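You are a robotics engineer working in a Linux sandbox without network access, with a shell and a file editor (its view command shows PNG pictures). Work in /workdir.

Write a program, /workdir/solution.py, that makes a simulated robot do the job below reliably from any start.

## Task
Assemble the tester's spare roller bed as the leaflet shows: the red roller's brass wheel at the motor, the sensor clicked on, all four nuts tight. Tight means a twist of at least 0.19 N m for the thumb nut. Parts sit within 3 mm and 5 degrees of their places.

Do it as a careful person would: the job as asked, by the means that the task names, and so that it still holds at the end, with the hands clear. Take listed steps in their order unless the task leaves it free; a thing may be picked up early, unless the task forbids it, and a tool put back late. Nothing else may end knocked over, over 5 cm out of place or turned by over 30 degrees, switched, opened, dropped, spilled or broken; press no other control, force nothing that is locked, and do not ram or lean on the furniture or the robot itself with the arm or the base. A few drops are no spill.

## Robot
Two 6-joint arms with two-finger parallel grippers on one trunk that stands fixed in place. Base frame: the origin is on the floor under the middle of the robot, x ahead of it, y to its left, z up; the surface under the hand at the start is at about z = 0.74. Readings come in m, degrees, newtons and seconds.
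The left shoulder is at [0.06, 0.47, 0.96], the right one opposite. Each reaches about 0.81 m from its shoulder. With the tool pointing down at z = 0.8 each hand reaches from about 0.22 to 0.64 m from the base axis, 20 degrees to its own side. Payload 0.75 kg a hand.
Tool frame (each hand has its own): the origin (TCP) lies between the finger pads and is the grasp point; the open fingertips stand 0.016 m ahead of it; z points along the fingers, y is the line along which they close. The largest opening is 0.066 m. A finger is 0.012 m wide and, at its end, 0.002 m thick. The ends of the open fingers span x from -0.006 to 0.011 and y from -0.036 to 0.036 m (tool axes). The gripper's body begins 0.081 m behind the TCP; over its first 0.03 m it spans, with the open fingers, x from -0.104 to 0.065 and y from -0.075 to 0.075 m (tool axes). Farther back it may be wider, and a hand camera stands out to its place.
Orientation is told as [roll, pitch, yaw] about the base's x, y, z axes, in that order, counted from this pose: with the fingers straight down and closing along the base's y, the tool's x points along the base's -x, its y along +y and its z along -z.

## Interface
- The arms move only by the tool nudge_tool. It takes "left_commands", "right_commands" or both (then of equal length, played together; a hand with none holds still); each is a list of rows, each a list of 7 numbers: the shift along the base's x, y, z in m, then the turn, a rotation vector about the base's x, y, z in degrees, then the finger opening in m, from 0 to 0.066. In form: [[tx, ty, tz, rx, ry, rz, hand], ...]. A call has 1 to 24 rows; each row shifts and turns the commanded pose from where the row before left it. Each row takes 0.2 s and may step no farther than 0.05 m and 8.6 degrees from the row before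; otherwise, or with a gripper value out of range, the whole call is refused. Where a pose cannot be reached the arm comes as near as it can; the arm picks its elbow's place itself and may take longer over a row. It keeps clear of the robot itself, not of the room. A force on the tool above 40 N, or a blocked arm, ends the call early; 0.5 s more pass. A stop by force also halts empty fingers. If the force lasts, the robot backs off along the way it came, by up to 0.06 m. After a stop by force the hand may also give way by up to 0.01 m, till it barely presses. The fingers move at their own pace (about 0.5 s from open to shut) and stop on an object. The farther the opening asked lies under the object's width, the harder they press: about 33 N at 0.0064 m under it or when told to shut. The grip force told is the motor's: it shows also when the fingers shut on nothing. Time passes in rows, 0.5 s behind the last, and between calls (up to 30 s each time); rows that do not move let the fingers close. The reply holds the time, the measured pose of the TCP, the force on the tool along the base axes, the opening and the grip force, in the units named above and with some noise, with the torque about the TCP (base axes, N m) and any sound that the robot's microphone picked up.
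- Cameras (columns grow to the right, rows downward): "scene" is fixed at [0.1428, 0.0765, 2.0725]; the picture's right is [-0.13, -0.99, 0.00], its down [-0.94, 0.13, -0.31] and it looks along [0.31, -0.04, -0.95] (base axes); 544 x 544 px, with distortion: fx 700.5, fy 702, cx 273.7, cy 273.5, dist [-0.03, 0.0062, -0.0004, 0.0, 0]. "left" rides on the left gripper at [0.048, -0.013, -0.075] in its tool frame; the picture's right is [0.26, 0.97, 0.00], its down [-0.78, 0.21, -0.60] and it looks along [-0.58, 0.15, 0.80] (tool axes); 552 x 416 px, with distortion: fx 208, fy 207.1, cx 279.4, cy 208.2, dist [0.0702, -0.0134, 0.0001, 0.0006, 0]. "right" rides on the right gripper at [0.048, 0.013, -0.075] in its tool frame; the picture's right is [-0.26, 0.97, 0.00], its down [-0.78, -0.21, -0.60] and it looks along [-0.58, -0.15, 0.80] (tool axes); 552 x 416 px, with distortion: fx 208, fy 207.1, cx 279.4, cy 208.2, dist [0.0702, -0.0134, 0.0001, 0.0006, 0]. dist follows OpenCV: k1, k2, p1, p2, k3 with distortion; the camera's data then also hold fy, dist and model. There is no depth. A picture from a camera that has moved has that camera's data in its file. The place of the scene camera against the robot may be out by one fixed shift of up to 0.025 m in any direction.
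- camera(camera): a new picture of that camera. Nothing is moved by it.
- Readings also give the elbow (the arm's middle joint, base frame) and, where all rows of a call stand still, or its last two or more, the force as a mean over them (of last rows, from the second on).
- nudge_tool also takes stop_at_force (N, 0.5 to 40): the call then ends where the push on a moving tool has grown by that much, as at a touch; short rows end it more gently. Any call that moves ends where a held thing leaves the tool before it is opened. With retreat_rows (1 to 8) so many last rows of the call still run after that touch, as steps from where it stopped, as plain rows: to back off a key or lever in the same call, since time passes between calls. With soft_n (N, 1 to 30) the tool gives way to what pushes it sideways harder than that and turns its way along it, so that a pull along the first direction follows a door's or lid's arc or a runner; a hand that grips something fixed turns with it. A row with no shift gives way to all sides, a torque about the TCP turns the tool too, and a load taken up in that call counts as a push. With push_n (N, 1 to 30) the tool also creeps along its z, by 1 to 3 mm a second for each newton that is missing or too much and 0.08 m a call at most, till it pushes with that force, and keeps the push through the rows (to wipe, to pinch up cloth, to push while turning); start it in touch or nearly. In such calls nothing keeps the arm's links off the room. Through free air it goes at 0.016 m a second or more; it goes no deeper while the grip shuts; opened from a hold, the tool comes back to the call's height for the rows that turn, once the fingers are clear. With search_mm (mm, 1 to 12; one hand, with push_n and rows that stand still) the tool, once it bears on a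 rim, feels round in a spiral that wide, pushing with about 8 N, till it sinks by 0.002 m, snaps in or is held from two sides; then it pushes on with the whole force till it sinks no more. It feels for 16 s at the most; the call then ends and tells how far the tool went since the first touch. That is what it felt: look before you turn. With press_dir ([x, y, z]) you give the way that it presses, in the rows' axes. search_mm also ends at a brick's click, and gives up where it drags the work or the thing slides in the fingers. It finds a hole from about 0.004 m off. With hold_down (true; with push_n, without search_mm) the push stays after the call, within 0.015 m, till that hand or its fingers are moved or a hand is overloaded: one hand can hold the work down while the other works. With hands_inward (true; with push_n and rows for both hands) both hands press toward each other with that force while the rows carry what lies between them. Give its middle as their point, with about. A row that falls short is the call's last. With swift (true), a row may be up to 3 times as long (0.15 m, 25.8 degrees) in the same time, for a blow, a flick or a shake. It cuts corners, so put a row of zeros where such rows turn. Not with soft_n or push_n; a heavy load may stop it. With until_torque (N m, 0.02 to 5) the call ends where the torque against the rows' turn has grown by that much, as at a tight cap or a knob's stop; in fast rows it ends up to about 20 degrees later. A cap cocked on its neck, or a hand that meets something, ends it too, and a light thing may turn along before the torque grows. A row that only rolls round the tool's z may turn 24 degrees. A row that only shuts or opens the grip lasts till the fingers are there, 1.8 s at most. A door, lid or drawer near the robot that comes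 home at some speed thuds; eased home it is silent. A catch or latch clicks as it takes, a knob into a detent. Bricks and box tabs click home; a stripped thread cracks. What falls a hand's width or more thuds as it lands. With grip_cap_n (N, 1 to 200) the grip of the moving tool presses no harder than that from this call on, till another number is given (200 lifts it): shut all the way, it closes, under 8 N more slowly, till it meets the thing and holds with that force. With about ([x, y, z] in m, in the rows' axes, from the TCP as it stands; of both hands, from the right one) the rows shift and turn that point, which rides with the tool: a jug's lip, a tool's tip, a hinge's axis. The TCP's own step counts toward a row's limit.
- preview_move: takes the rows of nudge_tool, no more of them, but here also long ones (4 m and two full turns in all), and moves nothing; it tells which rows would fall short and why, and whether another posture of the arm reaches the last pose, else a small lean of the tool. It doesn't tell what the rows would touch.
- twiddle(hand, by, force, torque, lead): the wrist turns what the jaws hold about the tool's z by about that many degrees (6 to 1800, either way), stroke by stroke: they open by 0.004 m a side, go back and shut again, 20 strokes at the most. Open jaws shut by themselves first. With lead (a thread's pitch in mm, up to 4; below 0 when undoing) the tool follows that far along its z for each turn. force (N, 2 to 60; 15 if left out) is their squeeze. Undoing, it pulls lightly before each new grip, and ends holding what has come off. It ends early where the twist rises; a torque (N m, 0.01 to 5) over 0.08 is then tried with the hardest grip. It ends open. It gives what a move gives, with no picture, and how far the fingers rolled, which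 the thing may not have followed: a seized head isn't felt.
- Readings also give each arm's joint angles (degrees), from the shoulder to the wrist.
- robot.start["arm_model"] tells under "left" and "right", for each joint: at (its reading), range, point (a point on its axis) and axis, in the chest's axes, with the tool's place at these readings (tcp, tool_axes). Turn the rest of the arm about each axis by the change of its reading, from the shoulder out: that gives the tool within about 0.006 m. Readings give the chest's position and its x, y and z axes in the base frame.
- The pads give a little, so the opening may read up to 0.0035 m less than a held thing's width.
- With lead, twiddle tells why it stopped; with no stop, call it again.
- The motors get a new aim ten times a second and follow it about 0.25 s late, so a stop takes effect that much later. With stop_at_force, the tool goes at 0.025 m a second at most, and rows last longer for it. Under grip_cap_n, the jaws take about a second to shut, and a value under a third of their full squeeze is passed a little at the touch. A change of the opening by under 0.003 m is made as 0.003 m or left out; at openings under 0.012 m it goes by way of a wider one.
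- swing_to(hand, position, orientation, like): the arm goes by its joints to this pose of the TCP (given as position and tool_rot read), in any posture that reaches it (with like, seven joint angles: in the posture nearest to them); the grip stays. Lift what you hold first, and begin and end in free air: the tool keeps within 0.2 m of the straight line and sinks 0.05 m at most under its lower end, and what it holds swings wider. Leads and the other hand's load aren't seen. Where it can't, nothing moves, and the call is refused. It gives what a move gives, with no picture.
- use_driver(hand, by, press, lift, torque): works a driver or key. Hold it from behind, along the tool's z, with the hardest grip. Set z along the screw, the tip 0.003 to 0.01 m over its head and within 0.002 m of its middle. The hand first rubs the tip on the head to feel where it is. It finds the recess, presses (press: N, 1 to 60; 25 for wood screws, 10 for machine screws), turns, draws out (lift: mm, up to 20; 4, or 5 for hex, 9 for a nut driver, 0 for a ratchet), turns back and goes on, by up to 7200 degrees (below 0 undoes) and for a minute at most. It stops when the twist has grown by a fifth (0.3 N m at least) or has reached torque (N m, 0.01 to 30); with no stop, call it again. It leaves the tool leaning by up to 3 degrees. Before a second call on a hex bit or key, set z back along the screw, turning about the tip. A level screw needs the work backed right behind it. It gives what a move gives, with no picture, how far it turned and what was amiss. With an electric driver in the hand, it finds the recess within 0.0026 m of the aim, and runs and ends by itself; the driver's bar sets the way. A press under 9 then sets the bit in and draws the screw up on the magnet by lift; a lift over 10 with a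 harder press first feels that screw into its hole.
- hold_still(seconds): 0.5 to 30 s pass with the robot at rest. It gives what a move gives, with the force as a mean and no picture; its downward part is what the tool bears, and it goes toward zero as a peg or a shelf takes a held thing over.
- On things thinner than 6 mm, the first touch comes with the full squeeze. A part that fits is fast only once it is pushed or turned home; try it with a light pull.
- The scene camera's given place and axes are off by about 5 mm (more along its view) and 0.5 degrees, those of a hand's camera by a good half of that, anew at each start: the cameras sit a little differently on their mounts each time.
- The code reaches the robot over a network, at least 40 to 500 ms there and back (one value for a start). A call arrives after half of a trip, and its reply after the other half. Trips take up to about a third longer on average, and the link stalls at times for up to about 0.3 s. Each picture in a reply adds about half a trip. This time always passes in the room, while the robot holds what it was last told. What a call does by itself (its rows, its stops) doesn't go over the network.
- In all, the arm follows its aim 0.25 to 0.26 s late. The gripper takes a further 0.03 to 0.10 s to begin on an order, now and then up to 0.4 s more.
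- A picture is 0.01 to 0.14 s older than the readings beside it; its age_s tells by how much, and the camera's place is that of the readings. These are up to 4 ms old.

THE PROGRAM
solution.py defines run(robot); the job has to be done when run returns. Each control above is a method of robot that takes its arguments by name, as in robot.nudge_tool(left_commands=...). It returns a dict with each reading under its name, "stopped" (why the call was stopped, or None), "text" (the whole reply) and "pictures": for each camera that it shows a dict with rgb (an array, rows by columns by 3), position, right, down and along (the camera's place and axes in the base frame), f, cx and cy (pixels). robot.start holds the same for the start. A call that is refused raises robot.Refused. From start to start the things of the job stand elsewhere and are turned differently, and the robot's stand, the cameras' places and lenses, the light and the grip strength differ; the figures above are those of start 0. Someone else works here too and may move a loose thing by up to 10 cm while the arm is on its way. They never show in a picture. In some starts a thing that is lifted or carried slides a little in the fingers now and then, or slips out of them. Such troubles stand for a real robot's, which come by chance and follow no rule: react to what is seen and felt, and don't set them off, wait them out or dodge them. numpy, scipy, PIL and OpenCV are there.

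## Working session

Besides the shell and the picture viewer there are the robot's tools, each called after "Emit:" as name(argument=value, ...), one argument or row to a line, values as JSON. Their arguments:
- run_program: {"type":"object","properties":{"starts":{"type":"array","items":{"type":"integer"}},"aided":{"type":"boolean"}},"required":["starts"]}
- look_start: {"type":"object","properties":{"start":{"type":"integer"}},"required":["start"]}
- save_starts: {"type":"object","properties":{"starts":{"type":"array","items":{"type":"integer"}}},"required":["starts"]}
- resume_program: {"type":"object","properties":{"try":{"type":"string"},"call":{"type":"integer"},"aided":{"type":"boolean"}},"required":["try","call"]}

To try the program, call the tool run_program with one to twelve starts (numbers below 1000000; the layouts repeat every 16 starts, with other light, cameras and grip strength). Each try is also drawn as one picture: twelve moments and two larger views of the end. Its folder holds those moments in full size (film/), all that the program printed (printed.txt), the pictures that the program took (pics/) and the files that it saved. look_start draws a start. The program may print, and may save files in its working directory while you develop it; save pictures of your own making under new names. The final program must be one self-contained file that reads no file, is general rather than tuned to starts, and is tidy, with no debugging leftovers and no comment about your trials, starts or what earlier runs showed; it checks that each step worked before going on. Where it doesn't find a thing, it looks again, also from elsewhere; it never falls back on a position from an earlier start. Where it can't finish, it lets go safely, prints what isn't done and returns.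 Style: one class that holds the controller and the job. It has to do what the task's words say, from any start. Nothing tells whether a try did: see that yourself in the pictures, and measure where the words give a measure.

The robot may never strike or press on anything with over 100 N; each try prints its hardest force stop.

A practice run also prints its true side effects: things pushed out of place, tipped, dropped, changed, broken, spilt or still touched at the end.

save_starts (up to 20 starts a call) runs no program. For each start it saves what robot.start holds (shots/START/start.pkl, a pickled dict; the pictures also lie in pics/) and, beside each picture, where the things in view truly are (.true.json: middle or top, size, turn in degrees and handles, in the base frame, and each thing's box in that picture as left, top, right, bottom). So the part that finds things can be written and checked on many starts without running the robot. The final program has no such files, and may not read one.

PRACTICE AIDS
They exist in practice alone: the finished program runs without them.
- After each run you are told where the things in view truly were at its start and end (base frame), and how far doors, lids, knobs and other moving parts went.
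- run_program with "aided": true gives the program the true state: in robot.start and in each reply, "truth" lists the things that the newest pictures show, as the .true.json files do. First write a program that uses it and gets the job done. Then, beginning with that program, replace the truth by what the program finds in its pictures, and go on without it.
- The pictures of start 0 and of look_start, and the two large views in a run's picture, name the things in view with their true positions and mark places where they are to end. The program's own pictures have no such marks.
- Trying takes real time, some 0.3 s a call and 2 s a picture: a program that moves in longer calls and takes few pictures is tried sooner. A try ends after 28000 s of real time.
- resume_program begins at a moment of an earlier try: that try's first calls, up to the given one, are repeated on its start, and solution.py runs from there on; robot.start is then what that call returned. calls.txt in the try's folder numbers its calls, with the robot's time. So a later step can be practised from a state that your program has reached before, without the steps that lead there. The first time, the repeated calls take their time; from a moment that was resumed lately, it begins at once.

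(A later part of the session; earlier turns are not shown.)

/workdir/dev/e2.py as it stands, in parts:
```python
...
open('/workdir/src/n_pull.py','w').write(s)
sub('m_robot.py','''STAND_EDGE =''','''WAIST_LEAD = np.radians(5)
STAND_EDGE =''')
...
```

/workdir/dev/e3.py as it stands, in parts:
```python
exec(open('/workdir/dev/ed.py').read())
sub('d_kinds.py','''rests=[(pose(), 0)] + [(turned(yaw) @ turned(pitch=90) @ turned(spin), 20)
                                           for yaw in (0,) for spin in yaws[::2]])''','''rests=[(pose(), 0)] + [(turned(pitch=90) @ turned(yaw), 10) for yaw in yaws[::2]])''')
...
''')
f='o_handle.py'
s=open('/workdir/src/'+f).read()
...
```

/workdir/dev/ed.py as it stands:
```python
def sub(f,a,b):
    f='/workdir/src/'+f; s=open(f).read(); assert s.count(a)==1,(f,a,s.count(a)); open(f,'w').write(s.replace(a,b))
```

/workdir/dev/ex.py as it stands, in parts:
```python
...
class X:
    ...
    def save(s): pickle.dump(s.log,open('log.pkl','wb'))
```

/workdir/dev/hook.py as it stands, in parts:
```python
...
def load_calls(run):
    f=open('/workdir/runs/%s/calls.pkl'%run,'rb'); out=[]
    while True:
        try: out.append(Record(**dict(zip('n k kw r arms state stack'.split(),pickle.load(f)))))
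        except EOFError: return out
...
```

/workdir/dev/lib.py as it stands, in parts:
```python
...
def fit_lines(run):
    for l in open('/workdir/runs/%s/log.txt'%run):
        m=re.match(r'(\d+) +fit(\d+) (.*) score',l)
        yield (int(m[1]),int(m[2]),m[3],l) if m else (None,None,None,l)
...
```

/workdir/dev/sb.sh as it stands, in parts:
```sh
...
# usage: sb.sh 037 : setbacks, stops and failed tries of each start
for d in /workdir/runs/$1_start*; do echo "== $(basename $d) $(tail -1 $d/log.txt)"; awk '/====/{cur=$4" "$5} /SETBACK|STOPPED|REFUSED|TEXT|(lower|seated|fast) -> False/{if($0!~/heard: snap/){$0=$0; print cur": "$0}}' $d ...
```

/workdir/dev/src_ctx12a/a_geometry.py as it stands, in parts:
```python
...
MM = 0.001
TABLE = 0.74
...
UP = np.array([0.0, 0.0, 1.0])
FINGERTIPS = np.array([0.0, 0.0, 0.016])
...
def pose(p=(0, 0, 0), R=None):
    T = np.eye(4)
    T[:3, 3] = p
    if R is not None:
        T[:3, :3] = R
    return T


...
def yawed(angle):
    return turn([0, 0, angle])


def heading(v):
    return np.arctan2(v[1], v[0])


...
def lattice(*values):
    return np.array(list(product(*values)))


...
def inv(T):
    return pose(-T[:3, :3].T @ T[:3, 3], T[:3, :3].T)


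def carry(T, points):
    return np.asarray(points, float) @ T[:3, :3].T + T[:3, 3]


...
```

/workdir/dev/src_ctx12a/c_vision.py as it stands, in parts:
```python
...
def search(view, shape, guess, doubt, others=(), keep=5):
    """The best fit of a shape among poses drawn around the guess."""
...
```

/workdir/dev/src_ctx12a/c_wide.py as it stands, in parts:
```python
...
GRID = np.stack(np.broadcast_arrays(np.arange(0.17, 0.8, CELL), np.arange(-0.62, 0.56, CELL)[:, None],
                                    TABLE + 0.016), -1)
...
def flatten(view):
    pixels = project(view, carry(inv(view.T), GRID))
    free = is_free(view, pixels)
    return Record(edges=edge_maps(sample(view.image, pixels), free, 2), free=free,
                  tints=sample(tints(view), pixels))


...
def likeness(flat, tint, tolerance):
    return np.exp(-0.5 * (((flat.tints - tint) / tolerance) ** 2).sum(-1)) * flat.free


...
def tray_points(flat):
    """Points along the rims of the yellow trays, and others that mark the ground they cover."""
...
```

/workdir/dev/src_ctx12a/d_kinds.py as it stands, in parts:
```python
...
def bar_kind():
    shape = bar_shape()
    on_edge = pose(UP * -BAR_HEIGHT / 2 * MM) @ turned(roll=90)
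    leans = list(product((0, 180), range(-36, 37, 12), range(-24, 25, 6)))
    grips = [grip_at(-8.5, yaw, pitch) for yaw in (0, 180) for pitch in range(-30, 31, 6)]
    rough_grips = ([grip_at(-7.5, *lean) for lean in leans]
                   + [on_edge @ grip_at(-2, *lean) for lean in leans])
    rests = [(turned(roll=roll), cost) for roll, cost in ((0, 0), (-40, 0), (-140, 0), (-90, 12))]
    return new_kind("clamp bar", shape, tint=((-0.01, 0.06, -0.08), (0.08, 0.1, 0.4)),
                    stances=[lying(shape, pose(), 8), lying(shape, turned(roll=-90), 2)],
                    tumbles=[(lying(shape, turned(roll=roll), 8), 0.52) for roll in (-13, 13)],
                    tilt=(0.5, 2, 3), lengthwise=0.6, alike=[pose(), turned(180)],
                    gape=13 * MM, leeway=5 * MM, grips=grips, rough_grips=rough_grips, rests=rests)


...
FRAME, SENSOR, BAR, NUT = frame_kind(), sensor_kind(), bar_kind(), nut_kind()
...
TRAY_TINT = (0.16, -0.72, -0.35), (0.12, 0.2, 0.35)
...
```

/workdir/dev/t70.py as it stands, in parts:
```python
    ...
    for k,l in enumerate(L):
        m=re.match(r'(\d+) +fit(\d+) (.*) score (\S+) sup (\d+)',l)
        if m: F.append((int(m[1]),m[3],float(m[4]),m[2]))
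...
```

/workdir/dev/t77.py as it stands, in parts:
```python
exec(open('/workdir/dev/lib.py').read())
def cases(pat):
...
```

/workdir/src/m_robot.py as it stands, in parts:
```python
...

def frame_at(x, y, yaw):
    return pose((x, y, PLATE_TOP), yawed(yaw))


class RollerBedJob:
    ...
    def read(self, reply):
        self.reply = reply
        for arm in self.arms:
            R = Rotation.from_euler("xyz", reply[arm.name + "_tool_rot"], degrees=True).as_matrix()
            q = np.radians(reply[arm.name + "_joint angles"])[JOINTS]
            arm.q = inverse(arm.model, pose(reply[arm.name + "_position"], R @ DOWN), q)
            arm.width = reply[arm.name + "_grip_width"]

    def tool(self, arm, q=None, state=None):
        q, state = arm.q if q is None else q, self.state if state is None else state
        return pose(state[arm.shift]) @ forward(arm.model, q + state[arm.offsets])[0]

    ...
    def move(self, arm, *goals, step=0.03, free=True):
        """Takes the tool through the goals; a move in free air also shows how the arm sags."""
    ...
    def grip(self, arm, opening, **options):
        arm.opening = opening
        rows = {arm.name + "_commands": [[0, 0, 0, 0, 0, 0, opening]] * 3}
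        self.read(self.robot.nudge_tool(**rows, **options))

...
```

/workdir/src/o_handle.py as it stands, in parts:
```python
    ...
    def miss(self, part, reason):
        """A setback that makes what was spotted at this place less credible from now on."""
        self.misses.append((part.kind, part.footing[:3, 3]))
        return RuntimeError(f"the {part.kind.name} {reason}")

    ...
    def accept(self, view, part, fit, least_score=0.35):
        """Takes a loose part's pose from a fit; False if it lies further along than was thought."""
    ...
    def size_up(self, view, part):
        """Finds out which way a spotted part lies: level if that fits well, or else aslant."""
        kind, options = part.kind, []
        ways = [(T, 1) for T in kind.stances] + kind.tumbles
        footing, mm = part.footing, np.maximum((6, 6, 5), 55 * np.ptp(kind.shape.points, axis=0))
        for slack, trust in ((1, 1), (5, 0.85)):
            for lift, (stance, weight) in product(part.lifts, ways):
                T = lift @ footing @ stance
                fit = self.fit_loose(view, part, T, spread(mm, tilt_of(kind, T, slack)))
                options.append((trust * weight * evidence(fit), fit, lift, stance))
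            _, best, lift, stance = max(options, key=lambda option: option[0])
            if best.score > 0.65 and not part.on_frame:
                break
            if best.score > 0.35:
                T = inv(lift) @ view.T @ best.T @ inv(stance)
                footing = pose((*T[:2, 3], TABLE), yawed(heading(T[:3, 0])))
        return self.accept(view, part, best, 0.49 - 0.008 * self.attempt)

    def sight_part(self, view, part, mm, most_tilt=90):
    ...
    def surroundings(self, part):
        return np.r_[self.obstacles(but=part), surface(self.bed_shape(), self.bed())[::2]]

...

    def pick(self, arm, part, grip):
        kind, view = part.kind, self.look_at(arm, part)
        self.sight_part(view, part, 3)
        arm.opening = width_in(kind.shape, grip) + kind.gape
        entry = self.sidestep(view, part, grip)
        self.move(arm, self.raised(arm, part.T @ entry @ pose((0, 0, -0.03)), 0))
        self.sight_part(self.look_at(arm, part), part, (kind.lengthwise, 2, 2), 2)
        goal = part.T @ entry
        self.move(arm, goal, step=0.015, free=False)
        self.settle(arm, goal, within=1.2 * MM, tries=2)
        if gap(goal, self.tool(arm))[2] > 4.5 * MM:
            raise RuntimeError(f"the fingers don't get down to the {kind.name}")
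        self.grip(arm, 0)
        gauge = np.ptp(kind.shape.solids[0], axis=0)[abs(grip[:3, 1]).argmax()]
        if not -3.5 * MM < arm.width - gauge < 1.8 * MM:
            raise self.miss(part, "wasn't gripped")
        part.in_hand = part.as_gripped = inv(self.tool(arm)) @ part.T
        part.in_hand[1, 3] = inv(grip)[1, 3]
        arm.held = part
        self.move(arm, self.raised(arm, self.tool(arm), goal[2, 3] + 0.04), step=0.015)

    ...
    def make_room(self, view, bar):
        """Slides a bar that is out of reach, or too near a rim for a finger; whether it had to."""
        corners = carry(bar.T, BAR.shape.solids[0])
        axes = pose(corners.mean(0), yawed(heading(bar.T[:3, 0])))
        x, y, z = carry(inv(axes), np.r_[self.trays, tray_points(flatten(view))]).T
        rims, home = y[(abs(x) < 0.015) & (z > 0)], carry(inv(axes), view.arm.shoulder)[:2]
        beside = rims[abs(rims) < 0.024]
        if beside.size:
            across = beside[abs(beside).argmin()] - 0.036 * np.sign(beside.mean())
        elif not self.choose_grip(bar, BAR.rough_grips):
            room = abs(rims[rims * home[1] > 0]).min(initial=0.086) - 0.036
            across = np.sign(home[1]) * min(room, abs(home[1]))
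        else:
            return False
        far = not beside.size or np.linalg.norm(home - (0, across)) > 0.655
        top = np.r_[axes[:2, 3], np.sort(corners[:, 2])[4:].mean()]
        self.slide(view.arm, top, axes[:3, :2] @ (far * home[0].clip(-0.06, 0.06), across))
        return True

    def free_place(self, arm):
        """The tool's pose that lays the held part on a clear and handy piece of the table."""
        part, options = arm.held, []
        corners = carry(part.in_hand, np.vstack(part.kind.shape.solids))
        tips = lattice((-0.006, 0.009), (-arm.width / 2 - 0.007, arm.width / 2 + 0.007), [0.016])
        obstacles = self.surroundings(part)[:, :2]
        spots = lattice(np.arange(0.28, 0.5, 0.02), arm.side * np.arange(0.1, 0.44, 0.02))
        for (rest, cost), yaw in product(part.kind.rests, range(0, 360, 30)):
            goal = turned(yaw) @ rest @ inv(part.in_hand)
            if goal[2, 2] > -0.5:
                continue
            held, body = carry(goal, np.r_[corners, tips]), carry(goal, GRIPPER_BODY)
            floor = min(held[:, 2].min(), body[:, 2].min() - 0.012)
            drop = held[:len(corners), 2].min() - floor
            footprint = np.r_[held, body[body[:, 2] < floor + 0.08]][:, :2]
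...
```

View /workdir/pics/a.png

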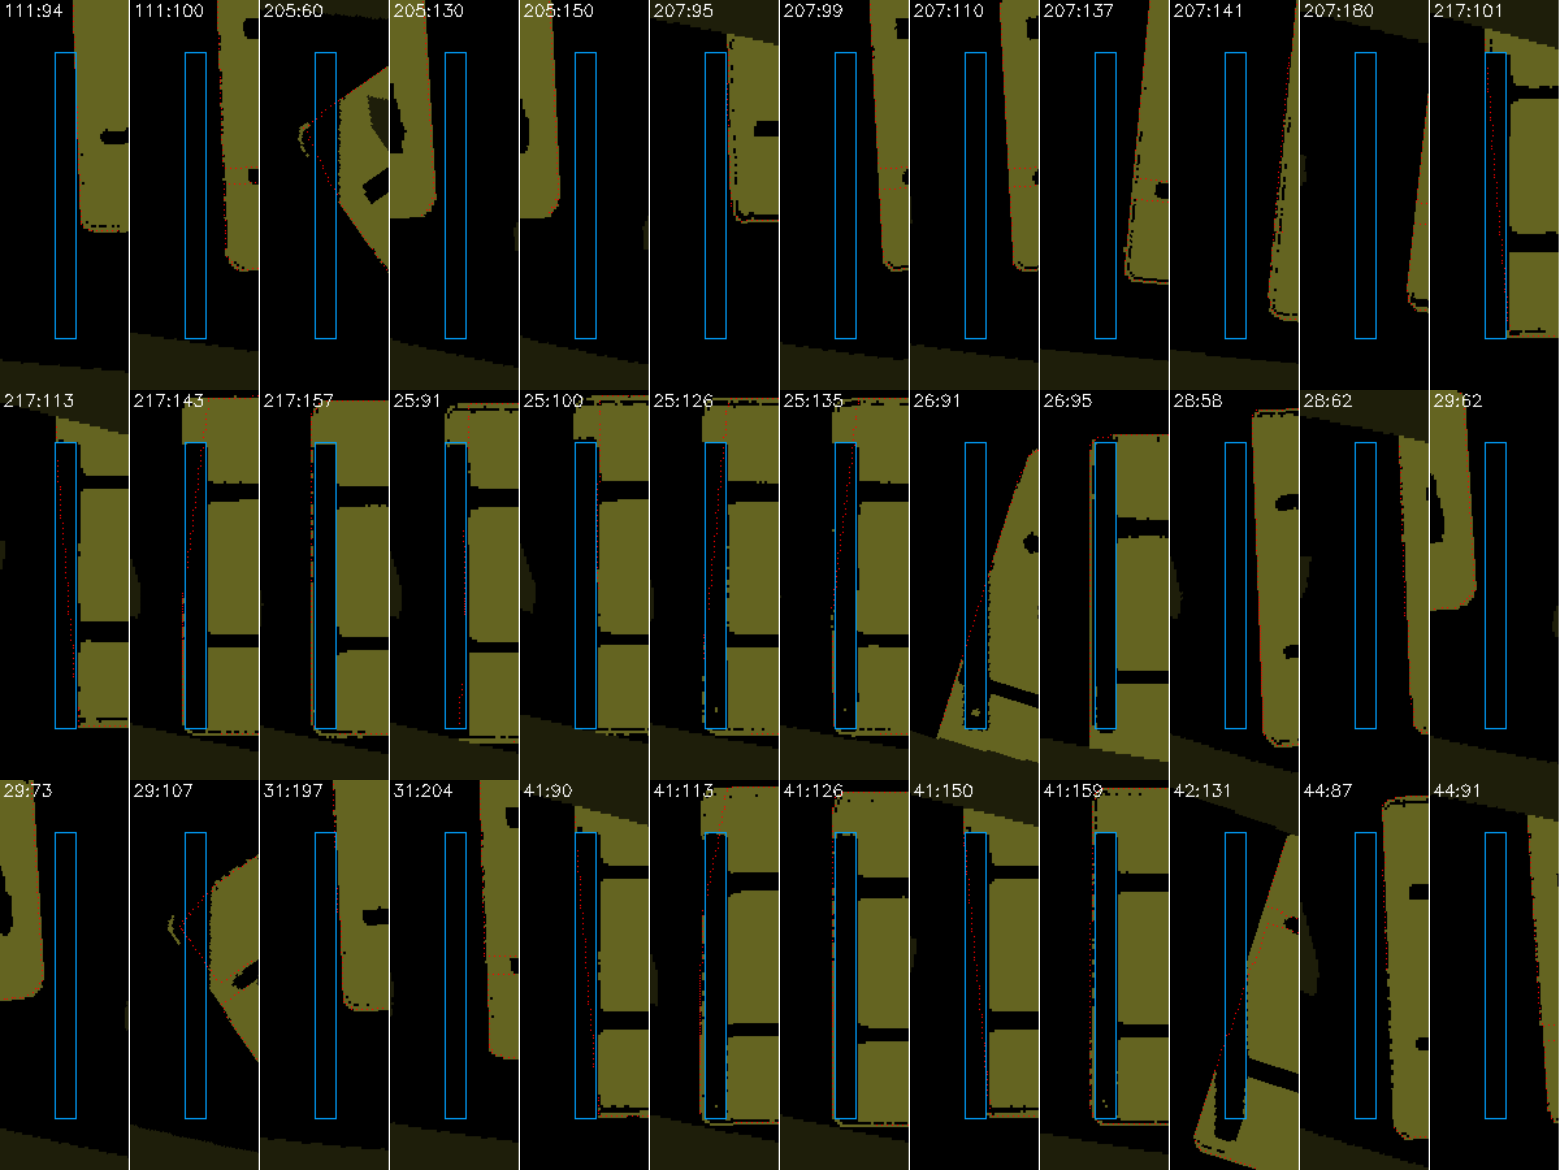

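```bash
cd /workdir; cat > dev/t78.py <<'EOF'
exec(open('/workdir/dev/hook.py').read())
for run in sys.argv[1:]:
    for c in load_calls(run):
        if c.stack[-2:]==['pick','grip'] and c.r['right_position'][0]>0.6:
            print(run,c.n,'w %.1f'%(c.r['right_grip_width']*1e3),np.array(c.r['right_position'])*1e3,c.r['right_tool_rot'],c.r['right_force'])
EOF
cd /tmp; mkdir -p w; cd w; python3 /workdir/dev/t78.py 048_start25 048_start41 048_start217 048_start26 048_start42; cd /workdir; for s in 26 42 207 31; do echo "=== $s"; grep -E "make_room|slide|SETBACK|STOPPED|pick |sidestep" runs/048_start$s/log.txt | sed 's/(the readings are.*//; s/  */ /g' | cut -c1-130 | grep -v "sidestep -> 0"; done
```

```text
048_start25 112 w 18.5 [ 660.9 -370.8  764.5] [9.3, 14.1, -91.6] [4.6, 0.2, 1.5]
048_start25 148 w 16.4 [ 682.8 -390.5  765.6] [-13.8, -15.9, 86.3] [-2.1, 0.5, 7.6]
048_start41 96 w 18.4 [ 654.3 -374.5  763.9] [-6.9, -3.7, 86.8] [1.3, 0.4, 0.0]
048_start41 136 w 18.6 [ 658.7 -370.6  764.7] [8.0, 14.7, -91.6] [3.2, -0.1, 1.8]
048_start41 172 w 15.7 [ 663.3 -370.2  766.7] [8.4, 14.7, -91.2] [0.9, -0.7, 3.0]
048_start217 125 w 18.3 [ 656.1 -372.4  764.3] [8.1, 13.7, -91.6] [4.0, -0.1, 0.4]
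048_start217 169 w 16.0 [ 654.2 -372.6  764. ] [7.9, 2.5, -93.4] [-3.4, -0.5, 5.1]
048_start26 104 w 11.3 [ 647.8 -343.   768.2] [-6.8, 2.7, 87.5] [-3.3, -1.0, 0.6]
048_start42 139 w 16.2 [ 667.2 -345.1  773.9] [-11.3, 7.7, 103.2] [-1.1, 0.7, 1.5]
=== 26
60 make_room -> False [ 580.37 -445.71 762.71]
61 pick right [ 580.37 -445.71 762.71] tilt 1 lean 6 roll -0 yaw 92
67 pick -> 0.0151 [ 0.03 0. 2.33 -0.29 0.03 -0.05]
91 slide -> [ 673.58 -344.53 758.69] [12.41 66.83 0. ] lean 16 roll -1 yaw 17
91 make_room -> True [ 673.65 -344.8 758.69]
95 make_room -> False [ 646.39 -344.16 754.31]
97 pick right [ 646.39 -344.16 754.31] tilt 91 lean 7 roll -7 yaw 90
105 pick -> 0.0113 [ 0.21 -1.72 0.18 -0.03 0.09 0.06]
117 pick right [ 290.86 -280.4 750.49] tilt 1 lean 1 roll -0 yaw 89
123 pick -> 0.0153 [ 0.16 0. 0.42 -0.11 0.18 -0.14]
=== 42
68 make_room -> False [ 582.38 -445.15 762.9 ]
70 pick right [ 582.38 -445.15 762.9 ] tilt 0 lean 12 roll 0 yaw -88
77 pick -> 0.0153 [ 0.39 -0. -0.26 -0.06 0.06 -0.09]
80 SETBACK in aim_at : the frame isn't where it was seen
98 make_room -> False [ 320.75 -158.19 746.42]
100 pick right [ 320.75 -158.19 746.42] tilt 8 lean 13 roll 8 yaw 178
107 pick -> 0.0153 [-0.53 0. -1.87 0.01 -0.03 -0.02]
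131 make_room -> False [ 675.27 -344.16 763.38]
132 pick right [ 675.27 -344.16 763.38] tilt 13 lean 14 roll -11 yaw 105
140 pick -> 0.0153 [ 1.27 -0.78 -1.75 0.12 -0.22 0.17]
153 make_room -> False [ 323.25 -281.59 746.46]
154 pick right [ 323.25 -281.59 746.46] tilt 6 lean 6 roll -6 yaw 29
157 SETBACK in sight_part : the clamp bar has moved
168 make_room -> False [ 323.27 -281.62 746.84]
169 pick right [ 323.27 -281.62 746.84] tilt 6 lean 6 roll -6 yaw 29
172 SETBACK in sight_part : the clamp bar has moved
183 make_room -> False [ 322.97 -281.82 745.87]
184 pick right [ 322.97 -281.82 745.87] tilt 6 lean 9 roll -6 yaw 29
187 SETBACK in sight_part : the clamp bar has moved
220 make_room -> False [ 320.78 -282.55 746.74]
221 pick right [ 320.78 -282.55 746.74] tilt 7 lean 10 roll -7 yaw 28
224 SETBACK in sight_part : the clamp bar has moved
235 make_room -> False [ 320.47 -282.79 747.36]
236 pick right [ 320.47 -282.79 747.36] tilt 6 lean 10 roll -6 yaw 28
239 SETBACK in sight_part : the clamp bar has moved
250 make_room -> False [ 320.52 -283.05 746.43]
251 pick right [ 320.52 -283.05 746.43] tilt 2 lean 14 roll -0 yaw 29
259 pick -> 0.0153 [-0.73 0. -0.25 0.05 0.19 0.12]
=== 207
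48 STOPPED stopped in row 4 (right hand): the arm was blocked; the commanded pose is now the measured one ['persist', 'bring_frame
60 make_room -> False [ 585.68 -331.48 763.13]
61 pick right [ 585.68 -331.48 763.13] tilt 0 lean 0 roll -0 yaw 90
69 pick -> 0.0152 [ 1.85 0. 2.92 -0.34 -0.21 0.07]
95 slide -> [ 680.14 -226.89 755.98] [ 22.14 -60.85 0. ] lean 23 roll 1 yaw 17
95 make_room -> True [ 674.34 -226.68 747.97]
99 make_room -> False [ 691.13 -256.89 744.79]
100 pick right [ 691.13 -256.89 744.79] tilt 99 lean 24 roll 21 yaw -89
103 SETBACK in sight_part : the clamp bar has moved
110 make_room -> False [ 691.36 -257.16 744.88]
111 pick right [ 691.36 -257.16 744.88] tilt 100 lean 24 roll 22 yaw -88
112 sidestep -> 5
117 pick -> 0.0114 [-0.93 1.8 -0.38 0.12 -0.07 -0.03]
118 STOPPED stopped in row 6 (right hand): the held thing left the tool; the commanded pose is now the measured one ['set_down', '
120 SETBACK in move : stopped in row 6 (right hand): the held thing left the tool; the commanded pose is now the measured one
137 slide -> [ 688.64 -261.07 755.51] [ 22.17 -58.19 0. ] lean 23 roll 1 yaw 15
137 make_room -> True [ 682.87 -261.61 747.51]
141 make_room -> False [ 696.57 -290.01 747.61]
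142 pick right [ 696.57 -290.01 747.61] tilt 90 lean 27 roll 24 yaw -80
143 sidestep -> 5
150 STOPPED stopped in row 6 (right hand): the held thing left the tool; the commanded pose is now the measured one ['fetch', 'pic
152 SETBACK in move : stopped in row 6 (right hand): the held thing left the tool; the commanded pose is now the measured one
180 make_room -> False [ 702.4 -287.98 748.31]
181 pick right [ 702.4 -287.98 748.31] tilt 90 lean 24 roll -24 yaw 96
189 pick -> 0.0112 [-0.44 1.06 -0.47 0.34 0.03 0.03]
200 make_room -> False [ 320.62 -154.22 745.31]
201 pick right [ 320.62 -154.22 745.31] tilt 83 lean 14 roll -5 yaw -0
209 pick -> 0.0114 [-0.32 0.86 -0.18 -0.16 -0.04 -0.01]
222 pick right [ 314.34 -291.12 748.6 ] tilt 6 lean 8 roll -6 yaw 29
230 pick -> 0.0152 [-0.69 0. -1.85 0.03 0.25 -0.18]
=== 31
51 make_room -> False [ 587.49 -332.96 762.77]
52 pick right [ 587.49 -332.96 762.77] tilt 0 lean 0 roll -0 yaw 90
59 pick -> 0.0153 [ 0.98 0. 0.75 0.12 -0.05 -0.14]
77 SETBACK in accept : the clamp bar isn't where it was seen
87 SETBACK in accept : the clamp bar isn't where it was seen
118 SETBACK in find : no clamp bar was found
169 SETBACK in find : no clamp bar was found
176 make_room -> False [ 486.46 -124.12 758.91]
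177 pick right [ 486.46 -124.12 758.91] tilt 8 lean 8 roll -7 yaw 1
178 SETBACK in accept : the clamp bar isn't where it was seen
197 slide -> [ 681.56 -227.47 755.05] [ 20.61 -60.8 0. ] lean 23 roll 1 yaw 16
197 make_room -> True [ 675.83 -227.28 746.28]
204 make_room -> False [ 687.59 -264.47 745.9 ]
205 pick right [ 687.59 -264.47 745.9 ] tilt 100 lean 30 roll 28 yaw -86
206 sidestep -> 5
213 pick -> 0.0113 [-1.45 3.17 -1.03 0.48 0.09 0.33]
225 pick right [ 316.4 -291.32 746.49] tilt 90 lean 12 roll -12 yaw 30
233 pick -> 0.0113 [-0.53 -0.1 0.02 -0.01 -0.2 0.4 ]
244 pick right [ 319.09 -174.85 749.18] tilt 7 lean 10 roll -7 yaw 2
252 pick -> 0.0153 [ 0.43 0. -4.22 -0.32 0.43 -0.21]
```

```bash
cd /workdir; dev/lg.sh 048_start42 152 158 f | cut -c1-120;  dev/lg.sh 048_start31 76 88 f | cut -c1-200; N=1 B=150,0,450,330 Z=1.8 C=3 python3 dev/sf.py 048_start44:42; cp pics/a.png /tmp/a1.png; B=150,0,450,330 Z=1.8 C=3 python3 dev/sf.py 048_start44:42 46; python3 -c "
from PIL import Image
a=Image.open('/tmp/a1.png');b=Image.open('/workdir/pics/a.png'); b.paste(a.crop((0,0,540,594)),(1080,0)); b.save('/workdir/pics/a.png')"; grep -n -A12 "^def bar_shape" src/b_models.py; grep -n -A22 "^def slid_along" src/c_vision.py; grep -n -A4 "^def evidence" src/c_vision.py
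```

```text
153 close_view -> right [ 323.34 -281.16 758.49] far 324 lean 1 roll -0 yaw 29
153 fit52 clamp bar score 0.61 sup 129 [-0.26 1.39 -8.95 -0.12 -0.41 -1.12]
153 fit53 clamp bar score 0.47 sup 99 [ 2.71 -12.55 3.96 0.14 1.26 0.71]
153 fit54 clamp bar score 0.79 sup 168 [ -0.46 2.74 -11.07 0.19 -0.76 -1.11]
153 fit55 clamp bar score 0.64 sup 135 [ 0.16 2.4 -5.93 -0.04 2.04 -2.04]
153 fit56 clamp bar score 0.82 sup 170 [ -0.31 -0.62 -13.14 -6.26 1.07 -0.11]
153 fit57 clamp bar score 0.68 sup 145 [ 9.96 -7.54 3.09 -6.56 1.08 15.29]
153 fit58 clamp bar score 0.80 sup 166 [ -0.24 1.49 -14.07 0.63 1.36 0.07]
153 fit59 clamp bar score 0.64 sup 136 [ 0.32 1.55 -4.55 0.38 3.05 -1.27]
153 make_room -> False [ 323.25 -281.59 746.46]
154 pick right [ 323.25 -281.59 746.46] tilt 6 lean 6 roll -6 yaw 29
155 fit60 clamp bar score 0.53 sup 112 [-0.46 -0.39 -1.08 -0.12 -0.57 -0.1 ]
155 sidestep -> 0
157 fit61 clamp bar score 0.54 sup 82 [ 0.07 -0.24 0.3 -0.41 -0.26 0.03]
157 accept -> False 0.54 [ 331.74 -277.78 745.38] tilt 8
157 SETBACK in sight_part : the clamp bar has moved
157 recover t408
77 close_view -> right [ 675.12 -227.65 748.84] far 661 lean 27 roll -24 yaw 93
77 fit28 clamp bar score 0.35 sup 76 [-0.05 -0.53 -1.91 -0.06 0.26 -0.96]
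77 fit29 clamp bar score 0.45 sup 98 [ 1.79 0.42 1.41 -0.09 1.3 0.64]
77 fit30 clamp bar score 0.32 sup 69 [-5.05 0.57 -2.65 -0.01 -0.27 1.06]
77 fit31 clamp bar score 0.38 sup 83 [ 2.11 0.44 -4.89 0.05 -0.12 -0.64]
77 fit32 clamp bar score 0.35 sup 76 [-7.17 -0.72 0.31 -1.16 -0.13 0.58]
77 fit33 clamp bar score 0.47 sup 102 [ 0.24 0.9 -0.54 -2.52 -0.18 0.5 ]
77 fit34 clamp bar score 0.33 sup 72 [ 1.44 -0.99 -4.48 -0.31 -1.97 2.78]
77 fit35 clamp bar score 0.38 sup 83 [14.1 2.54 -1.31 1.32 3.73 -3.08]
77 SETBACK in accept : the clamp bar isn't where it was seen
77 recover t168
81 fit36 frame score 0.73 sup 1104 [-1.82 0.46 1.42 -0.22 0.04 0.03]
81 find_frame -> [ 0.33 -0. 1.57]
82 spot_parts -> scene ssor(533 -440 1.70) rler(566 207 1.51) iler(561 159 1.44) iler(574 254 1.42) iler(580 302 1.40) tnut(363 -363 1.91) tnut(546 -321 1.77) tnut(521 -231 1.69) tnut(500 -2
82 fit_part ==== clamp bar [ 0. -61.] t180
83 spot_parts -> scene ssor(533 -440 1.70) rler(566 207 1.51) iler(561 159 1.44) iler(574 254 1.42) iler(580 302 1.40) tnut(363 -363 1.91) tnut(546 -321 1.77) tnut(521 -231 1.69) tnut(500 -2
85 spot_parts -> right ssor(533 -440 1.70) rler(566 207 1.51) iler(561 159 1.44) iler(574 254 1.42) iler(580 302 1.40) tnut(363 -363 1.91) tnut(546 -321 1.77) tnut(521 -231 1.69) tnut(500 -2
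87 close_view -> right [ 675.81 -228.27 748.64] far 662 lean 33 roll -23 yaw 98
87 fit37 clamp bar score 0.32 sup 71 [ 0.34 1.07 -2.82 0.03 -0.52 1.17]
87 fit38 clamp bar score 0.46 sup 100 [-1.26 -0.3 1.68 -0.19 1.27 0.69]
87 fit39 clamp bar score 0.35 sup 77 [-4.59 2.78 -4.22 -0.09 -0.57 0.3 ]
87 fit40 clamp bar score 0.41 sup 90 [ 1.21 -0.31 -5.6 0.1 -1.36 0.64]
87 fit41 clamp bar score 0.33 sup 72 [ 2.25 -0.77 -3.11 0.82 -0.97 2.74]
87 fit42 clamp bar score 0.48 sup 104 [ 0.46 0.16 -0.37 -2.09 -0.14 0.58]
87 fit43 clamp bar score 0.36 sup 78 [ 0.08 1.58 -3.73 -2.03 0.61 1.19]
87 fit44 clamp bar score 0.41 sup 90 [ 2.46 -1.46 -4.85 1. -1.03 1.81]
87 SETBACK in accept : the clamp bar isn't where it was seen
87 recover t199
132:def bar_shape():
133-    """Origin in the middle of the top, the length along x."""
134-    shape = new_shape(4)
135-    add_box(shape, (-109.9, 109.9), (-8, 8), (-BAR_HEIGHT, 0))
136-    for x in (-STUD_X, STUD_X):
137-        add_circle(shape, (x, 0, 0), 4.55)
138-    return finished(shape)
139-
140-
141-def nut_shape():
142-    """Origin in the middle of the top; the narrow collar is underneath."""
143-    shape = new_shape(2)
144-    add_rod(shape, (0, 0, -10), (0, 0, 0), 12.6)
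143:def slid_along(view, shape, fit):
144-    """A clearly better fit of a long shape further along its length, or else None."""
145-    size = np.ptp(shape.points, axis=0)
146-    if size.max() < 0.1:
147-        return None
148-    axis = np.eye(3)[size.argmax()]
149-    slid = [fit.T @ pose(axis * shift * MM) for shift in range(-100, 101, 10) if shift]
150-    best = max((refine(view, shape, T, T, spread(1 + 2 * axis, 0.7)) for T in slid), key=evidence)
151-    moved = np.linalg.norm((best.T - fit.T)[:3, 3]) > 7 * MM
152-    return best if moved and evidence(best) > evidence(fit) + 9 else None
153-
154-
155-def edge_maps(image, free, blur, floor=0.025):
156-    """Edge strength in eight directions, widened by `blur` pixels."""
157-    gx, gy = (cv2.Sobel(image, cv2.CV_32F, k, 1 - k, scale=1 / 8) for k in (1, 0))
158-    xx, yy, xy = (gx * gx).sum(2), (gy * gy).sum(2), (gx * gy).sum(2)
159-    strength = (xx + yy) / (xx + yy + floor ** 2) * free
160-    double_angle = np.arctan2(2 * xy, xx - yy)
161-    maps = []
162-    for k in range(8):
163-        edges = (strength * np.exp(4 * np.cos(double_angle - k * np.pi / 4) - 4)).astype(np.float32)
164-        edges = cv2.dilate(edges, np.ones((blur // 2 * 2 + 1,) * 2, np.uint8))
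165-        edges = cv2.GaussianBlur(edges, (0, 0), blur / 2)
138:def evidence(fit):
139-    """Edges found less edges missed: compares fits that show different amounts of a shape."""
140-    return fit.support * (1 - 0.33 / max(fit.score, 0.01))
141-
142-
```

View /workdir/pics/a.png

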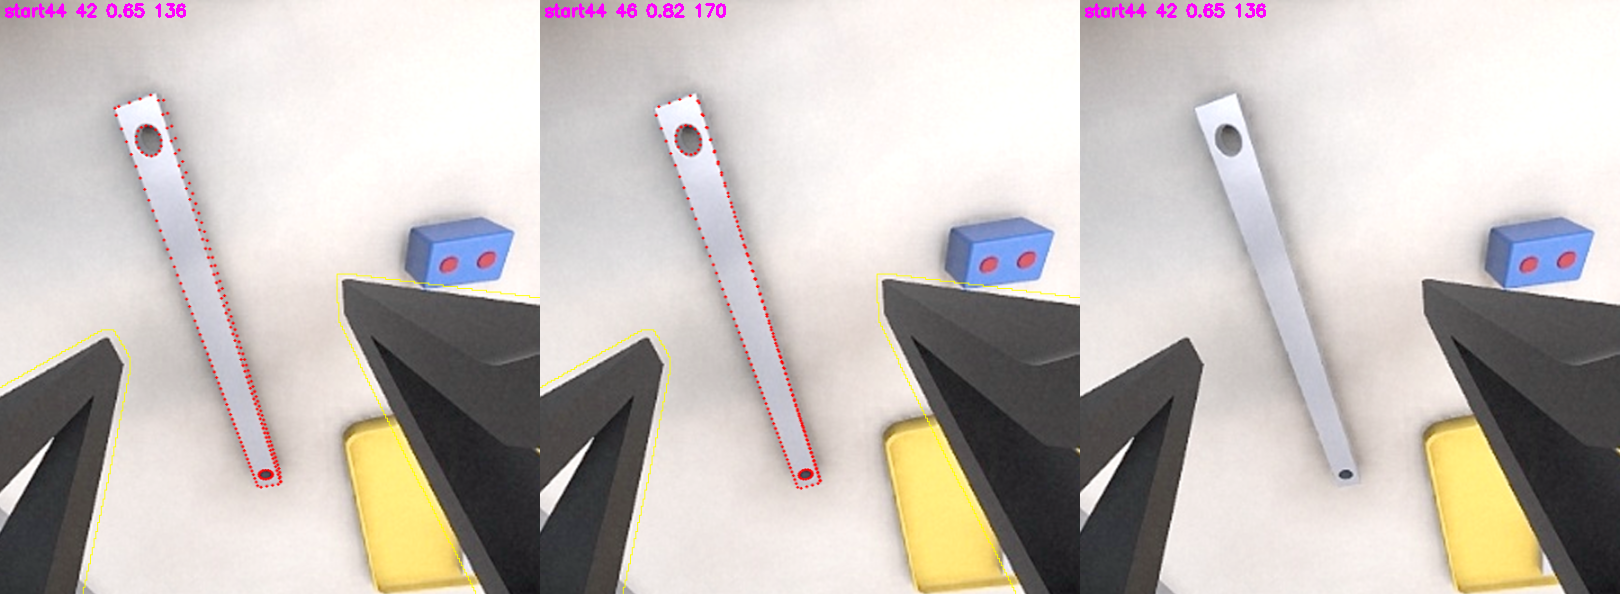

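```bash
cd /workdir; cat > dev/t79.py <<'EOF'
exec(open('/workdir/dev/lib.py').read())
# size_up outcomes: groups of >=4 consecutive fits of a part kind with one call number
rows=[]
for run in sorted(glob.glob('/workdir/runs/04[0-68]_*')):
    name=os.path.basename(run)
    if not os.path.exists(run+'/log.txt'): continue
    L=list(fit_lines(name)); i=0
    while i<len(L):
        n,k,what,l=L[i]
        if what and what not in('frame','fingers'):
            j=i
            while j<len(L) and L[j][0]==n and L[j][2]==what: j+=1
            if j-i>=2:
                sc=max(float(re.search(r'score (\S+)',x[3])[1]) for x in L[i:j])
                rest=''.join(x[3] for x in L[j:j+25]); 
                first=re.search(r'SETBACK in (\w+) : (.*)|pick -> |make_room -> True',rest)
                rows.append((what,sc,name,n,k,j-i,first[0][:60] if first else '?'))
            i=j
        else: i+=1
for what in sorted({r[0] for r in rows}):
    R=[r for r in rows if r[0]==what]; ok=[r[1] for r in R if 'SETBACK' not in r[6]]
    print(what,len(R),'ok pct',np.percentile(ok,[0,2,10,50]))
    print('   ',' '.join('%s:%d=%.2f%s'%(r[2].replace('_start','/'),r[3],r[1],'' if 'accept' in r[6] else '*') for r in sorted(R,key=lambda r:r[1]) if r[1]<0.53))
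EOF
python3 dev/t79.py
```

```text
clamp bar 304 ok pct [0.51 0.55 0.65 0.81]
    042/95:624=0.38 042/95:581=0.45 048/31:77=0.47 048/31:87=0.48 042/95:612=0.49 042/95:614=0.49 042/95:635=0.49 042/108:468=0.50* 042/93:213=0.51* 048/31:224=0.51*
idle roller 55 ok pct [0.51 0.68 0.73 0.81]
    042/95:273=0.18 042/97:373=0.39* 042/97:355=0.40* 042/97:264=0.41* 042/97:304=0.41 042/97:266=0.44* 042/97:286=0.48* 042/97:429=0.51* 042/97:411=0.52*
red roller 57 ok pct [0.45 0.66 0.71 0.79]
    041/46:139=0.45*
sensor 80 ok pct [0.64 0.67 0.73 0.83]
    
thumb nut 197 ok pct [0.52 0.57 0.61 0.72]
    041/37:478=0.22* 040/69:664=0.29* 043/124:495=0.29 043/124:487=0.34 043/112:495=0.52*
```

```bash
cd /workdir; N=1 B=150,0,450,330 Z=1.8 C=3 python3 dev/sf.py 048_start31:33; cp pics/a.png /tmp/a1.png; B=150,0,450,330 Z=1.8 C=3 python3 dev/sf.py 048_start31:29 33; python3 -c "
from PIL import Image
a=Image.open('/tmp/a1.png');b=Image.open('/workdir/pics/a.png'); b.paste(a.crop((0,0,540,594)),(1080,0)); b.save('/workdir/pics/a.png')"; sed -n 1,137p src/c_vision.py
```

```text
# Fitting a shape's edges to a picture

def make_view(picture):
    rgb = np.asarray(picture["rgb"])
    axes = [picture[name] for name in ("right", "down", "along")]
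    return Record(
        T=pose(picture["position"], squared_up(axes)), rgb=rgb,
        image=cv2.GaussianBlur(np.sqrt(rgb.astype(np.float32) / 255 + 0.02), (0, 0), 0.6),
        focus=np.array([picture["f"], picture.get("fy", picture["f"])]),
        centre=np.array([picture["cx"], picture["cy"]]),
        distortion=picture.get("dist", (0, 0, 0, 0, 0)), free=np.ones(rgb.shape[:2], bool))


def project(view, points):
    depth = np.maximum(points[..., 2], MM)
    x, y = points[..., 0] / depth, points[..., 1] / depth
    r = np.minimum(x * x + y * y, 3.3)
    k1, k2, p1, p2, k3 = view.distortion
    gain = 1 + r * (k1 + r * (k2 + r * k3))
    bent = [x * gain + 2 * p1 * x * y + p2 * (r + 2 * x * x),
            y * gain + p1 * (r + 2 * y * y) + 2 * p2 * x * y]
    return np.stack(bent, -1) * view.focus + view.centre


def sample(image, pixels):
    pixels = pixels.astype(np.float32)
    return cv2.remap(image, pixels[..., 0], pixels[..., 1], cv2.INTER_LINEAR,
                     borderMode=cv2.BORDER_REPLICATE)


def is_free(view, pixels):
    height, width = view.free.shape
    u, v = np.moveaxis(np.rint(np.clip(pixels, 0, (width - 1, height - 1))).astype(int), -1, 0)
    return (u > 2) & (u < width - 3) & (v > 2) & (v < height - 3) & view.free[v, u]


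def cover(view, shape, T):
    """Marks what a shape hides in the view, so that nothing is matched there."""
    mask = np.zeros(view.free.shape, np.uint8)
    for solid in shape.solids:
        corners = carry(T, solid)
        points = np.vstack([corners, ((corners[:, None] + corners) / 2).reshape(-1, 3)])
        pixels = project(view, points[points[:, 2] > 5 * MM]).clip(-2000, 2000)
        if len(pixels) > 2:
            cv2.fillConvexPoly(mask, cv2.convexHull(np.rint(pixels).astype(np.int32)), 1)
    view.free = view.free & (cv2.dilate(mask, np.ones((7, 7), np.uint8)) == 0)


def hidden(shape, eye, points):
    """Which points lie behind one of the shape's solids, seen from the eye."""
    normals, offsets = shape.planes[..., :3].reshape(-1, 3), shape.planes[..., 3].ravel() + 1e-4
    a = normals @ eye.astype(np.float32) + offsets
    b = points.astype(np.float32) @ normals.T + offsets
    with np.errstate(divide="ignore", invalid="ignore"):
        t = a / (a - b)
    size = (len(points),) + shape.planes.shape[:2]
    enter = np.where(a > 0, np.where(b > 0, 2, t), 0).reshape(size).max(2)
    leave = np.where((a <= 0) & (b > 0), t, 1).reshape(size).min(2)
    return (enter < leave).any(1)


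def visible_edges(shape, T, others=()):
    """Edge samples of a shape at T in the camera; `others` are shapes in its own frame."""
    eye = inv(T)[:3, 3]
    points, tangents = [shape.points], [shape.tangents]
    for spine, axis, radius in shape.rods:
        sight = eye - spine[0]
        sight -= axis * (sight @ axis)
        ratio = radius / max(np.linalg.norm(sight), radius)
        if ratio < 0.8:
            side = np.cross(axis, unit(sight)) * np.sqrt(1 - ratio ** 2)
            points += [spine + radius * (unit(sight) * ratio + s * side) for s in (-1, 1)]
            tangents.append(np.tile(axis, (2 * len(spine), 1)))
    points, tangents = np.concatenate(points), np.concatenate(tangents)
    for other, place in [(shape, pose()), *others]:
        back = inv(place)
        seen = ~hidden(other, carry(back, eye), carry(back, points))
        points, tangents = points[seen], tangents[seen]
    return points, tangents


def cover_edges(view, shape, T):
    """Marks a shape's own edges in the view, so that they aren't taken for another one's."""
    points, tangents = visible_edges(shape, T)
    ahead = carry(T, np.vstack([points + tangents * shift * MM for shift in (-1, 0, 1)]))
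    pixels = project(view, ahead[ahead[:, 2] > 0.015])
    u, v = np.rint(pixels[is_free(view, pixels)]).astype(int).T
    mask = np.zeros(view.free.shape, np.uint8)
    mask[v, u] = 1
    view.free = view.free & (cv2.dilate(mask, np.ones((5, 5), np.uint8)) == 0)


def in_picture(view, T, points, tangents):
    """The samples that show in the view, with their pixels and edge normals."""
    ahead = carry(T, points)
    pixels = project(view, ahead)
    along = project(view, ahead + 1e-4 * tangents @ T[:3, :3].T) - pixels
    long_enough = np.linalg.norm(along, axis=1) * ahead[:, 2] > 0.2e-4 * view.focus[0]
    shown = is_free(view, pixels) & (ahead[:, 2] > 0.015) & long_enough
    return points[shown], pixels[shown], unit(along[shown])[:, ::-1] * (-1, 1)


def match_edges(view, pixels, normals, sigma):
    """For each sample, the offset of the likeliest edge along its normal, and its weight."""
    reach = np.ceil(2.5 * sigma) + 2
    steps = np.arange(-reach, reach + 0.1, 0.5)
    lines = pixels[:, None] + normals[:, None] * steps[:, None]
    along = (normals[:, ::-1] * (1, -1))[:, None]
    profile = sum(sample(view.image, lines + k * along) for k in (-1, 0, 1)) / 3
    slope = np.linalg.norm(profile[:, 2:] - profile[:, :-2], axis=2)
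    a, b, c = slope[:, :-2], slope[:, 1:-1], slope[:, 2:]
    offset = steps[2:-2] + 0.25 * (a - c) / np.minimum(a - 2 * b + c, -1e-9)
    weight = ((b >= a) & (b > c)) * b * b / (b * b + 0.025 ** 2)
    weight = weight * np.exp(-0.5 * (offset / sigma) ** 2)
    best = np.arange(len(pixels)), weight.argmax(1)
    return offset[best], weight[best]


def refine(view, shape, T, guess, doubt, others=(), sigmas=(3, 2, 1.5, 1, 0.7, 0.7)):
    """Pulls the pose T onto the nearest edges, held back by the guess and its covariance."""
    prior = np.linalg.inv(doubt)
    for i, sigma in enumerate(sigmas):
        if i % 2 == 0:
            edges = visible_edges(shape, T, others)
        points, pixels, normals = in_picture(view, T, *edges)
        if len(points) < 10:
            return Record(T=T, information=0 * prior, score=0, support=0)
        offset, weight = match_edges(view, pixels, normals, sigma)
        moved = project(view, carry(T, points[:, None] + 1e-5 * np.eye(3))) - pixels[:, None]
        slope = np.einsum("nkj,nj->nk", moved, normals) * 1e5
        J = np.c_[slope, np.cross(points, slope)]
        weighted = J.T * weight / (2 * sigma) ** 2
        pull = weighted @ offset - prior @ untwist(inv(guess) @ T)
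        T = T @ twist(np.linalg.solve(weighted @ J + prior, pull))
    return Record(T=T, information=weighted @ J, score=weight.mean(), support=weight.sum())
```

View /workdir/pics/a.png

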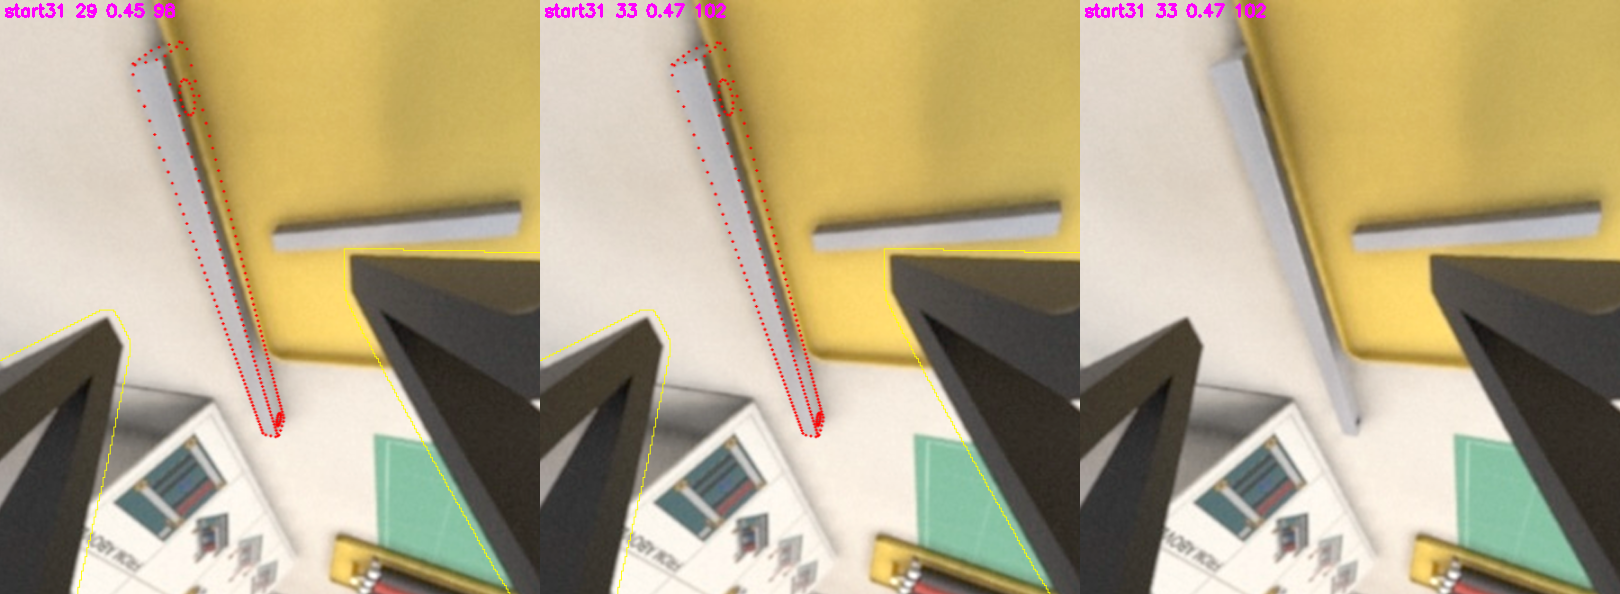

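```bash
cd /workdir; cat > /tmp/e.py <<'EOF'
import sys; sys.path.insert(0,'dev')
from ed import sub
f='o_handle.py'
sub(f,'''        return self.accept(view, part, best, 0.49 - 0.008 * self.attempt)
''','''        return self.accept(view, part, best, (0.49 if part.on_frame else 0.43) - 0.008 * self.attempt)
''')
sub('d_kinds.py','tilt=(0.5, 2, 3), lengthwise','tilt=(0.25, 2, 3), lengthwise')
sub(f,'''        goal = part.T @ entry
        self.move(arm, goal, step=0.015, free=False)
''','''        goal = part.T @ entry
        goal[2, 3] += max(0, TABLE - carry(goal, finger_ends(arm.opening))[:, 2].min())
        self.move(arm, goal, step=0.015, free=False)
''')
sub(f,'''        self.grip(arm, 0)
        gauge = np.ptp(kind.shape.solids[0], axis=0)[abs(grip[:3, 1]).argmax()]
        if not -3.5 * MM < arm.width - gauge < 1.8 * MM:
            raise self.miss(part, "wasn't gripped")
''','''        if not self.close_on(arm, np.ptp(kind.shape.solids[0], axis=0)[abs(grip[:3, 1]).argmax()]):
            raise self.miss(part, "wasn't gripped")
''')
sub(f,'''    def pick(self, arm, part, grip):''','''    def close_on(self, arm, gauge):
        """Shuts on a thing this wide, higher and higher while a rim is caught too; whether it holds."""
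        self.grip(arm, 0)
        for _ in range(4):
            if 1.8 * MM < arm.width - gauge < 4.5 * MM:
                self.grip(arm, arm.width + 0.006)
                self.move(arm, pose(UP * 0.0015) @ self.tool(arm), free=False)
                self.grip(arm, 0)
        return -3.5 * MM < arm.width - gauge < 1.8 * MM

    def pick(self, arm, part, grip):''')
sub(f,'''        tips = lattice((-0.006, 0.009), (-arm.width / 2 - 0.007, arm.width / 2 + 0.007), [0.016])
        obstacles = self.surroundings(part)[:, :2]
''','''        tips, obstacles = finger_ends(arm.width), self.surroundings(part)[:, :2]
''')
sub('m_robot.py','''def frame_at(x, y, yaw):''','''def finger_ends(opening):
    """Corners around the two fingertips, in the tool's frame."""
    return lattice((-0.006, 0.009), (-opening / 2 - 0.007, opening / 2 + 0.007), [FINGERTIPS[2]])


def frame_at(x, y, yaw):''')
sub(f,'''        """Slides a bar that is out of reach, or too near a rim for a finger; whether it had to."""
        corners = carry(bar.T, BAR.shape.solids[0])
        axes = pose(corners.mean(0), yawed(heading(bar.T[:3, 0])))
        x, y, z = carry(inv(axes), np.r_[self.trays, tray_points(flatten(view))]).T
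''','''        """Slides a bar that is out of reach, or too near a tray for a finger; whether it had to."""
        corners, flat = carry(bar.T, BAR.shape.solids[0]), flatten(view)
        axes = pose(corners.mean(0), yawed(heading(bar.T[:3, 0])))
        x, y, _ = carry(inv(axes), GRID[likeness(flat, *TRAY_TINT) > 0.2]).T
        if np.sum((abs(x) < 0.135) & (abs(y) < 0.003)) > 8:  # it is in a tray, which would go along
            return False
        x, y, z = carry(inv(axes), np.r_[self.trays, tray_points(flat)]).T
''')
EOF
python3 /tmp/e.py; cat > dev/t80.py <<'EOF'
import sys; sys.argv=['x']; __name__='m'
exec(open('/workdir/dev/t77.py').read())
out={}
for name,n,r,v,T in cases('04[3-68]_*'):
    if T[0,3]<0.6 and r=='False': continue
    flat=flatten(v); corners=carry(T,BAR.shape.solids[0]); axes=pose(corners.mean(0),yawed(heading(T[:3,0])))
    x, y, _ = carry(inv(axes), GRID[likeness(flat, *TRAY_TINT) > 0.2]).T
    out.setdefault(int(name.split('start')[1])%16,[]).append('%d%s'%(np.sum((abs(x) < 0.135) & (abs(y) < 0.003)),'s'*(r=='True')))
for k in sorted(out): print(k,' '.join(out[k]))
EOF
python3 dev/t80.py; grep -c "" runs/042_start95/log.txt; dev/lg.sh 042_start95 575 640 | grep -E "note|STRAY|SETBACK|spot_parts" | cut -c1-150 | head
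```

```text
0 0
3 24
4 0 0
7 0
9 23 24s 26s 39s 43s 39s 32s 43s 43s 27 41s 44s 25s 41s
10 15 28s 21 15
12 0s 0 0s 0 0s 0s 0s 0 0s 0
13 0 0s 0 0s 0s 0s 0s 0
14 0
15 0s 0 0s 0 0s 0 0 0s 0 0 0s 0
869
575 note -> STRAY clamp bar 1.15 [-116.9 39.1 32.6]
575 spot_parts -> scene cbar(303 -123 1.15) tnut(362 -361 1.95) tnut(544 -320 1.85) tnut(498 -282 1.72) tnut(521 -230 1.58)
585 SETBACK in accept : the clamp bar isn't where it was seen
610 spot_parts -> scene cbar(296 -133 1.11) tnut(359 -362 1.97) tnut(542 -321 1.84) tnut(496 -283 1.73) tnut(519 -232 1.58)
616 SETBACK in accept : the clamp bar isn't where it was seen
621 spot_parts -> scene cbar(296 -133 1.11) tnut(359 -361 1.95) tnut(542 -321 1.84) tnut(496 -283 1.74) tnut(519 -231 1.57)
626 SETBACK in accept : the clamp bar isn't where it was seen
632 spot_parts -> scene cbar(444 -320 1.10) tnut(359 -361 1.96) tnut(542 -321 1.84) tnut(496 -283 1.73) tnut(519 -231 1.59)
638 SETBACK in accept : the clamp bar isn't where it was seen
```

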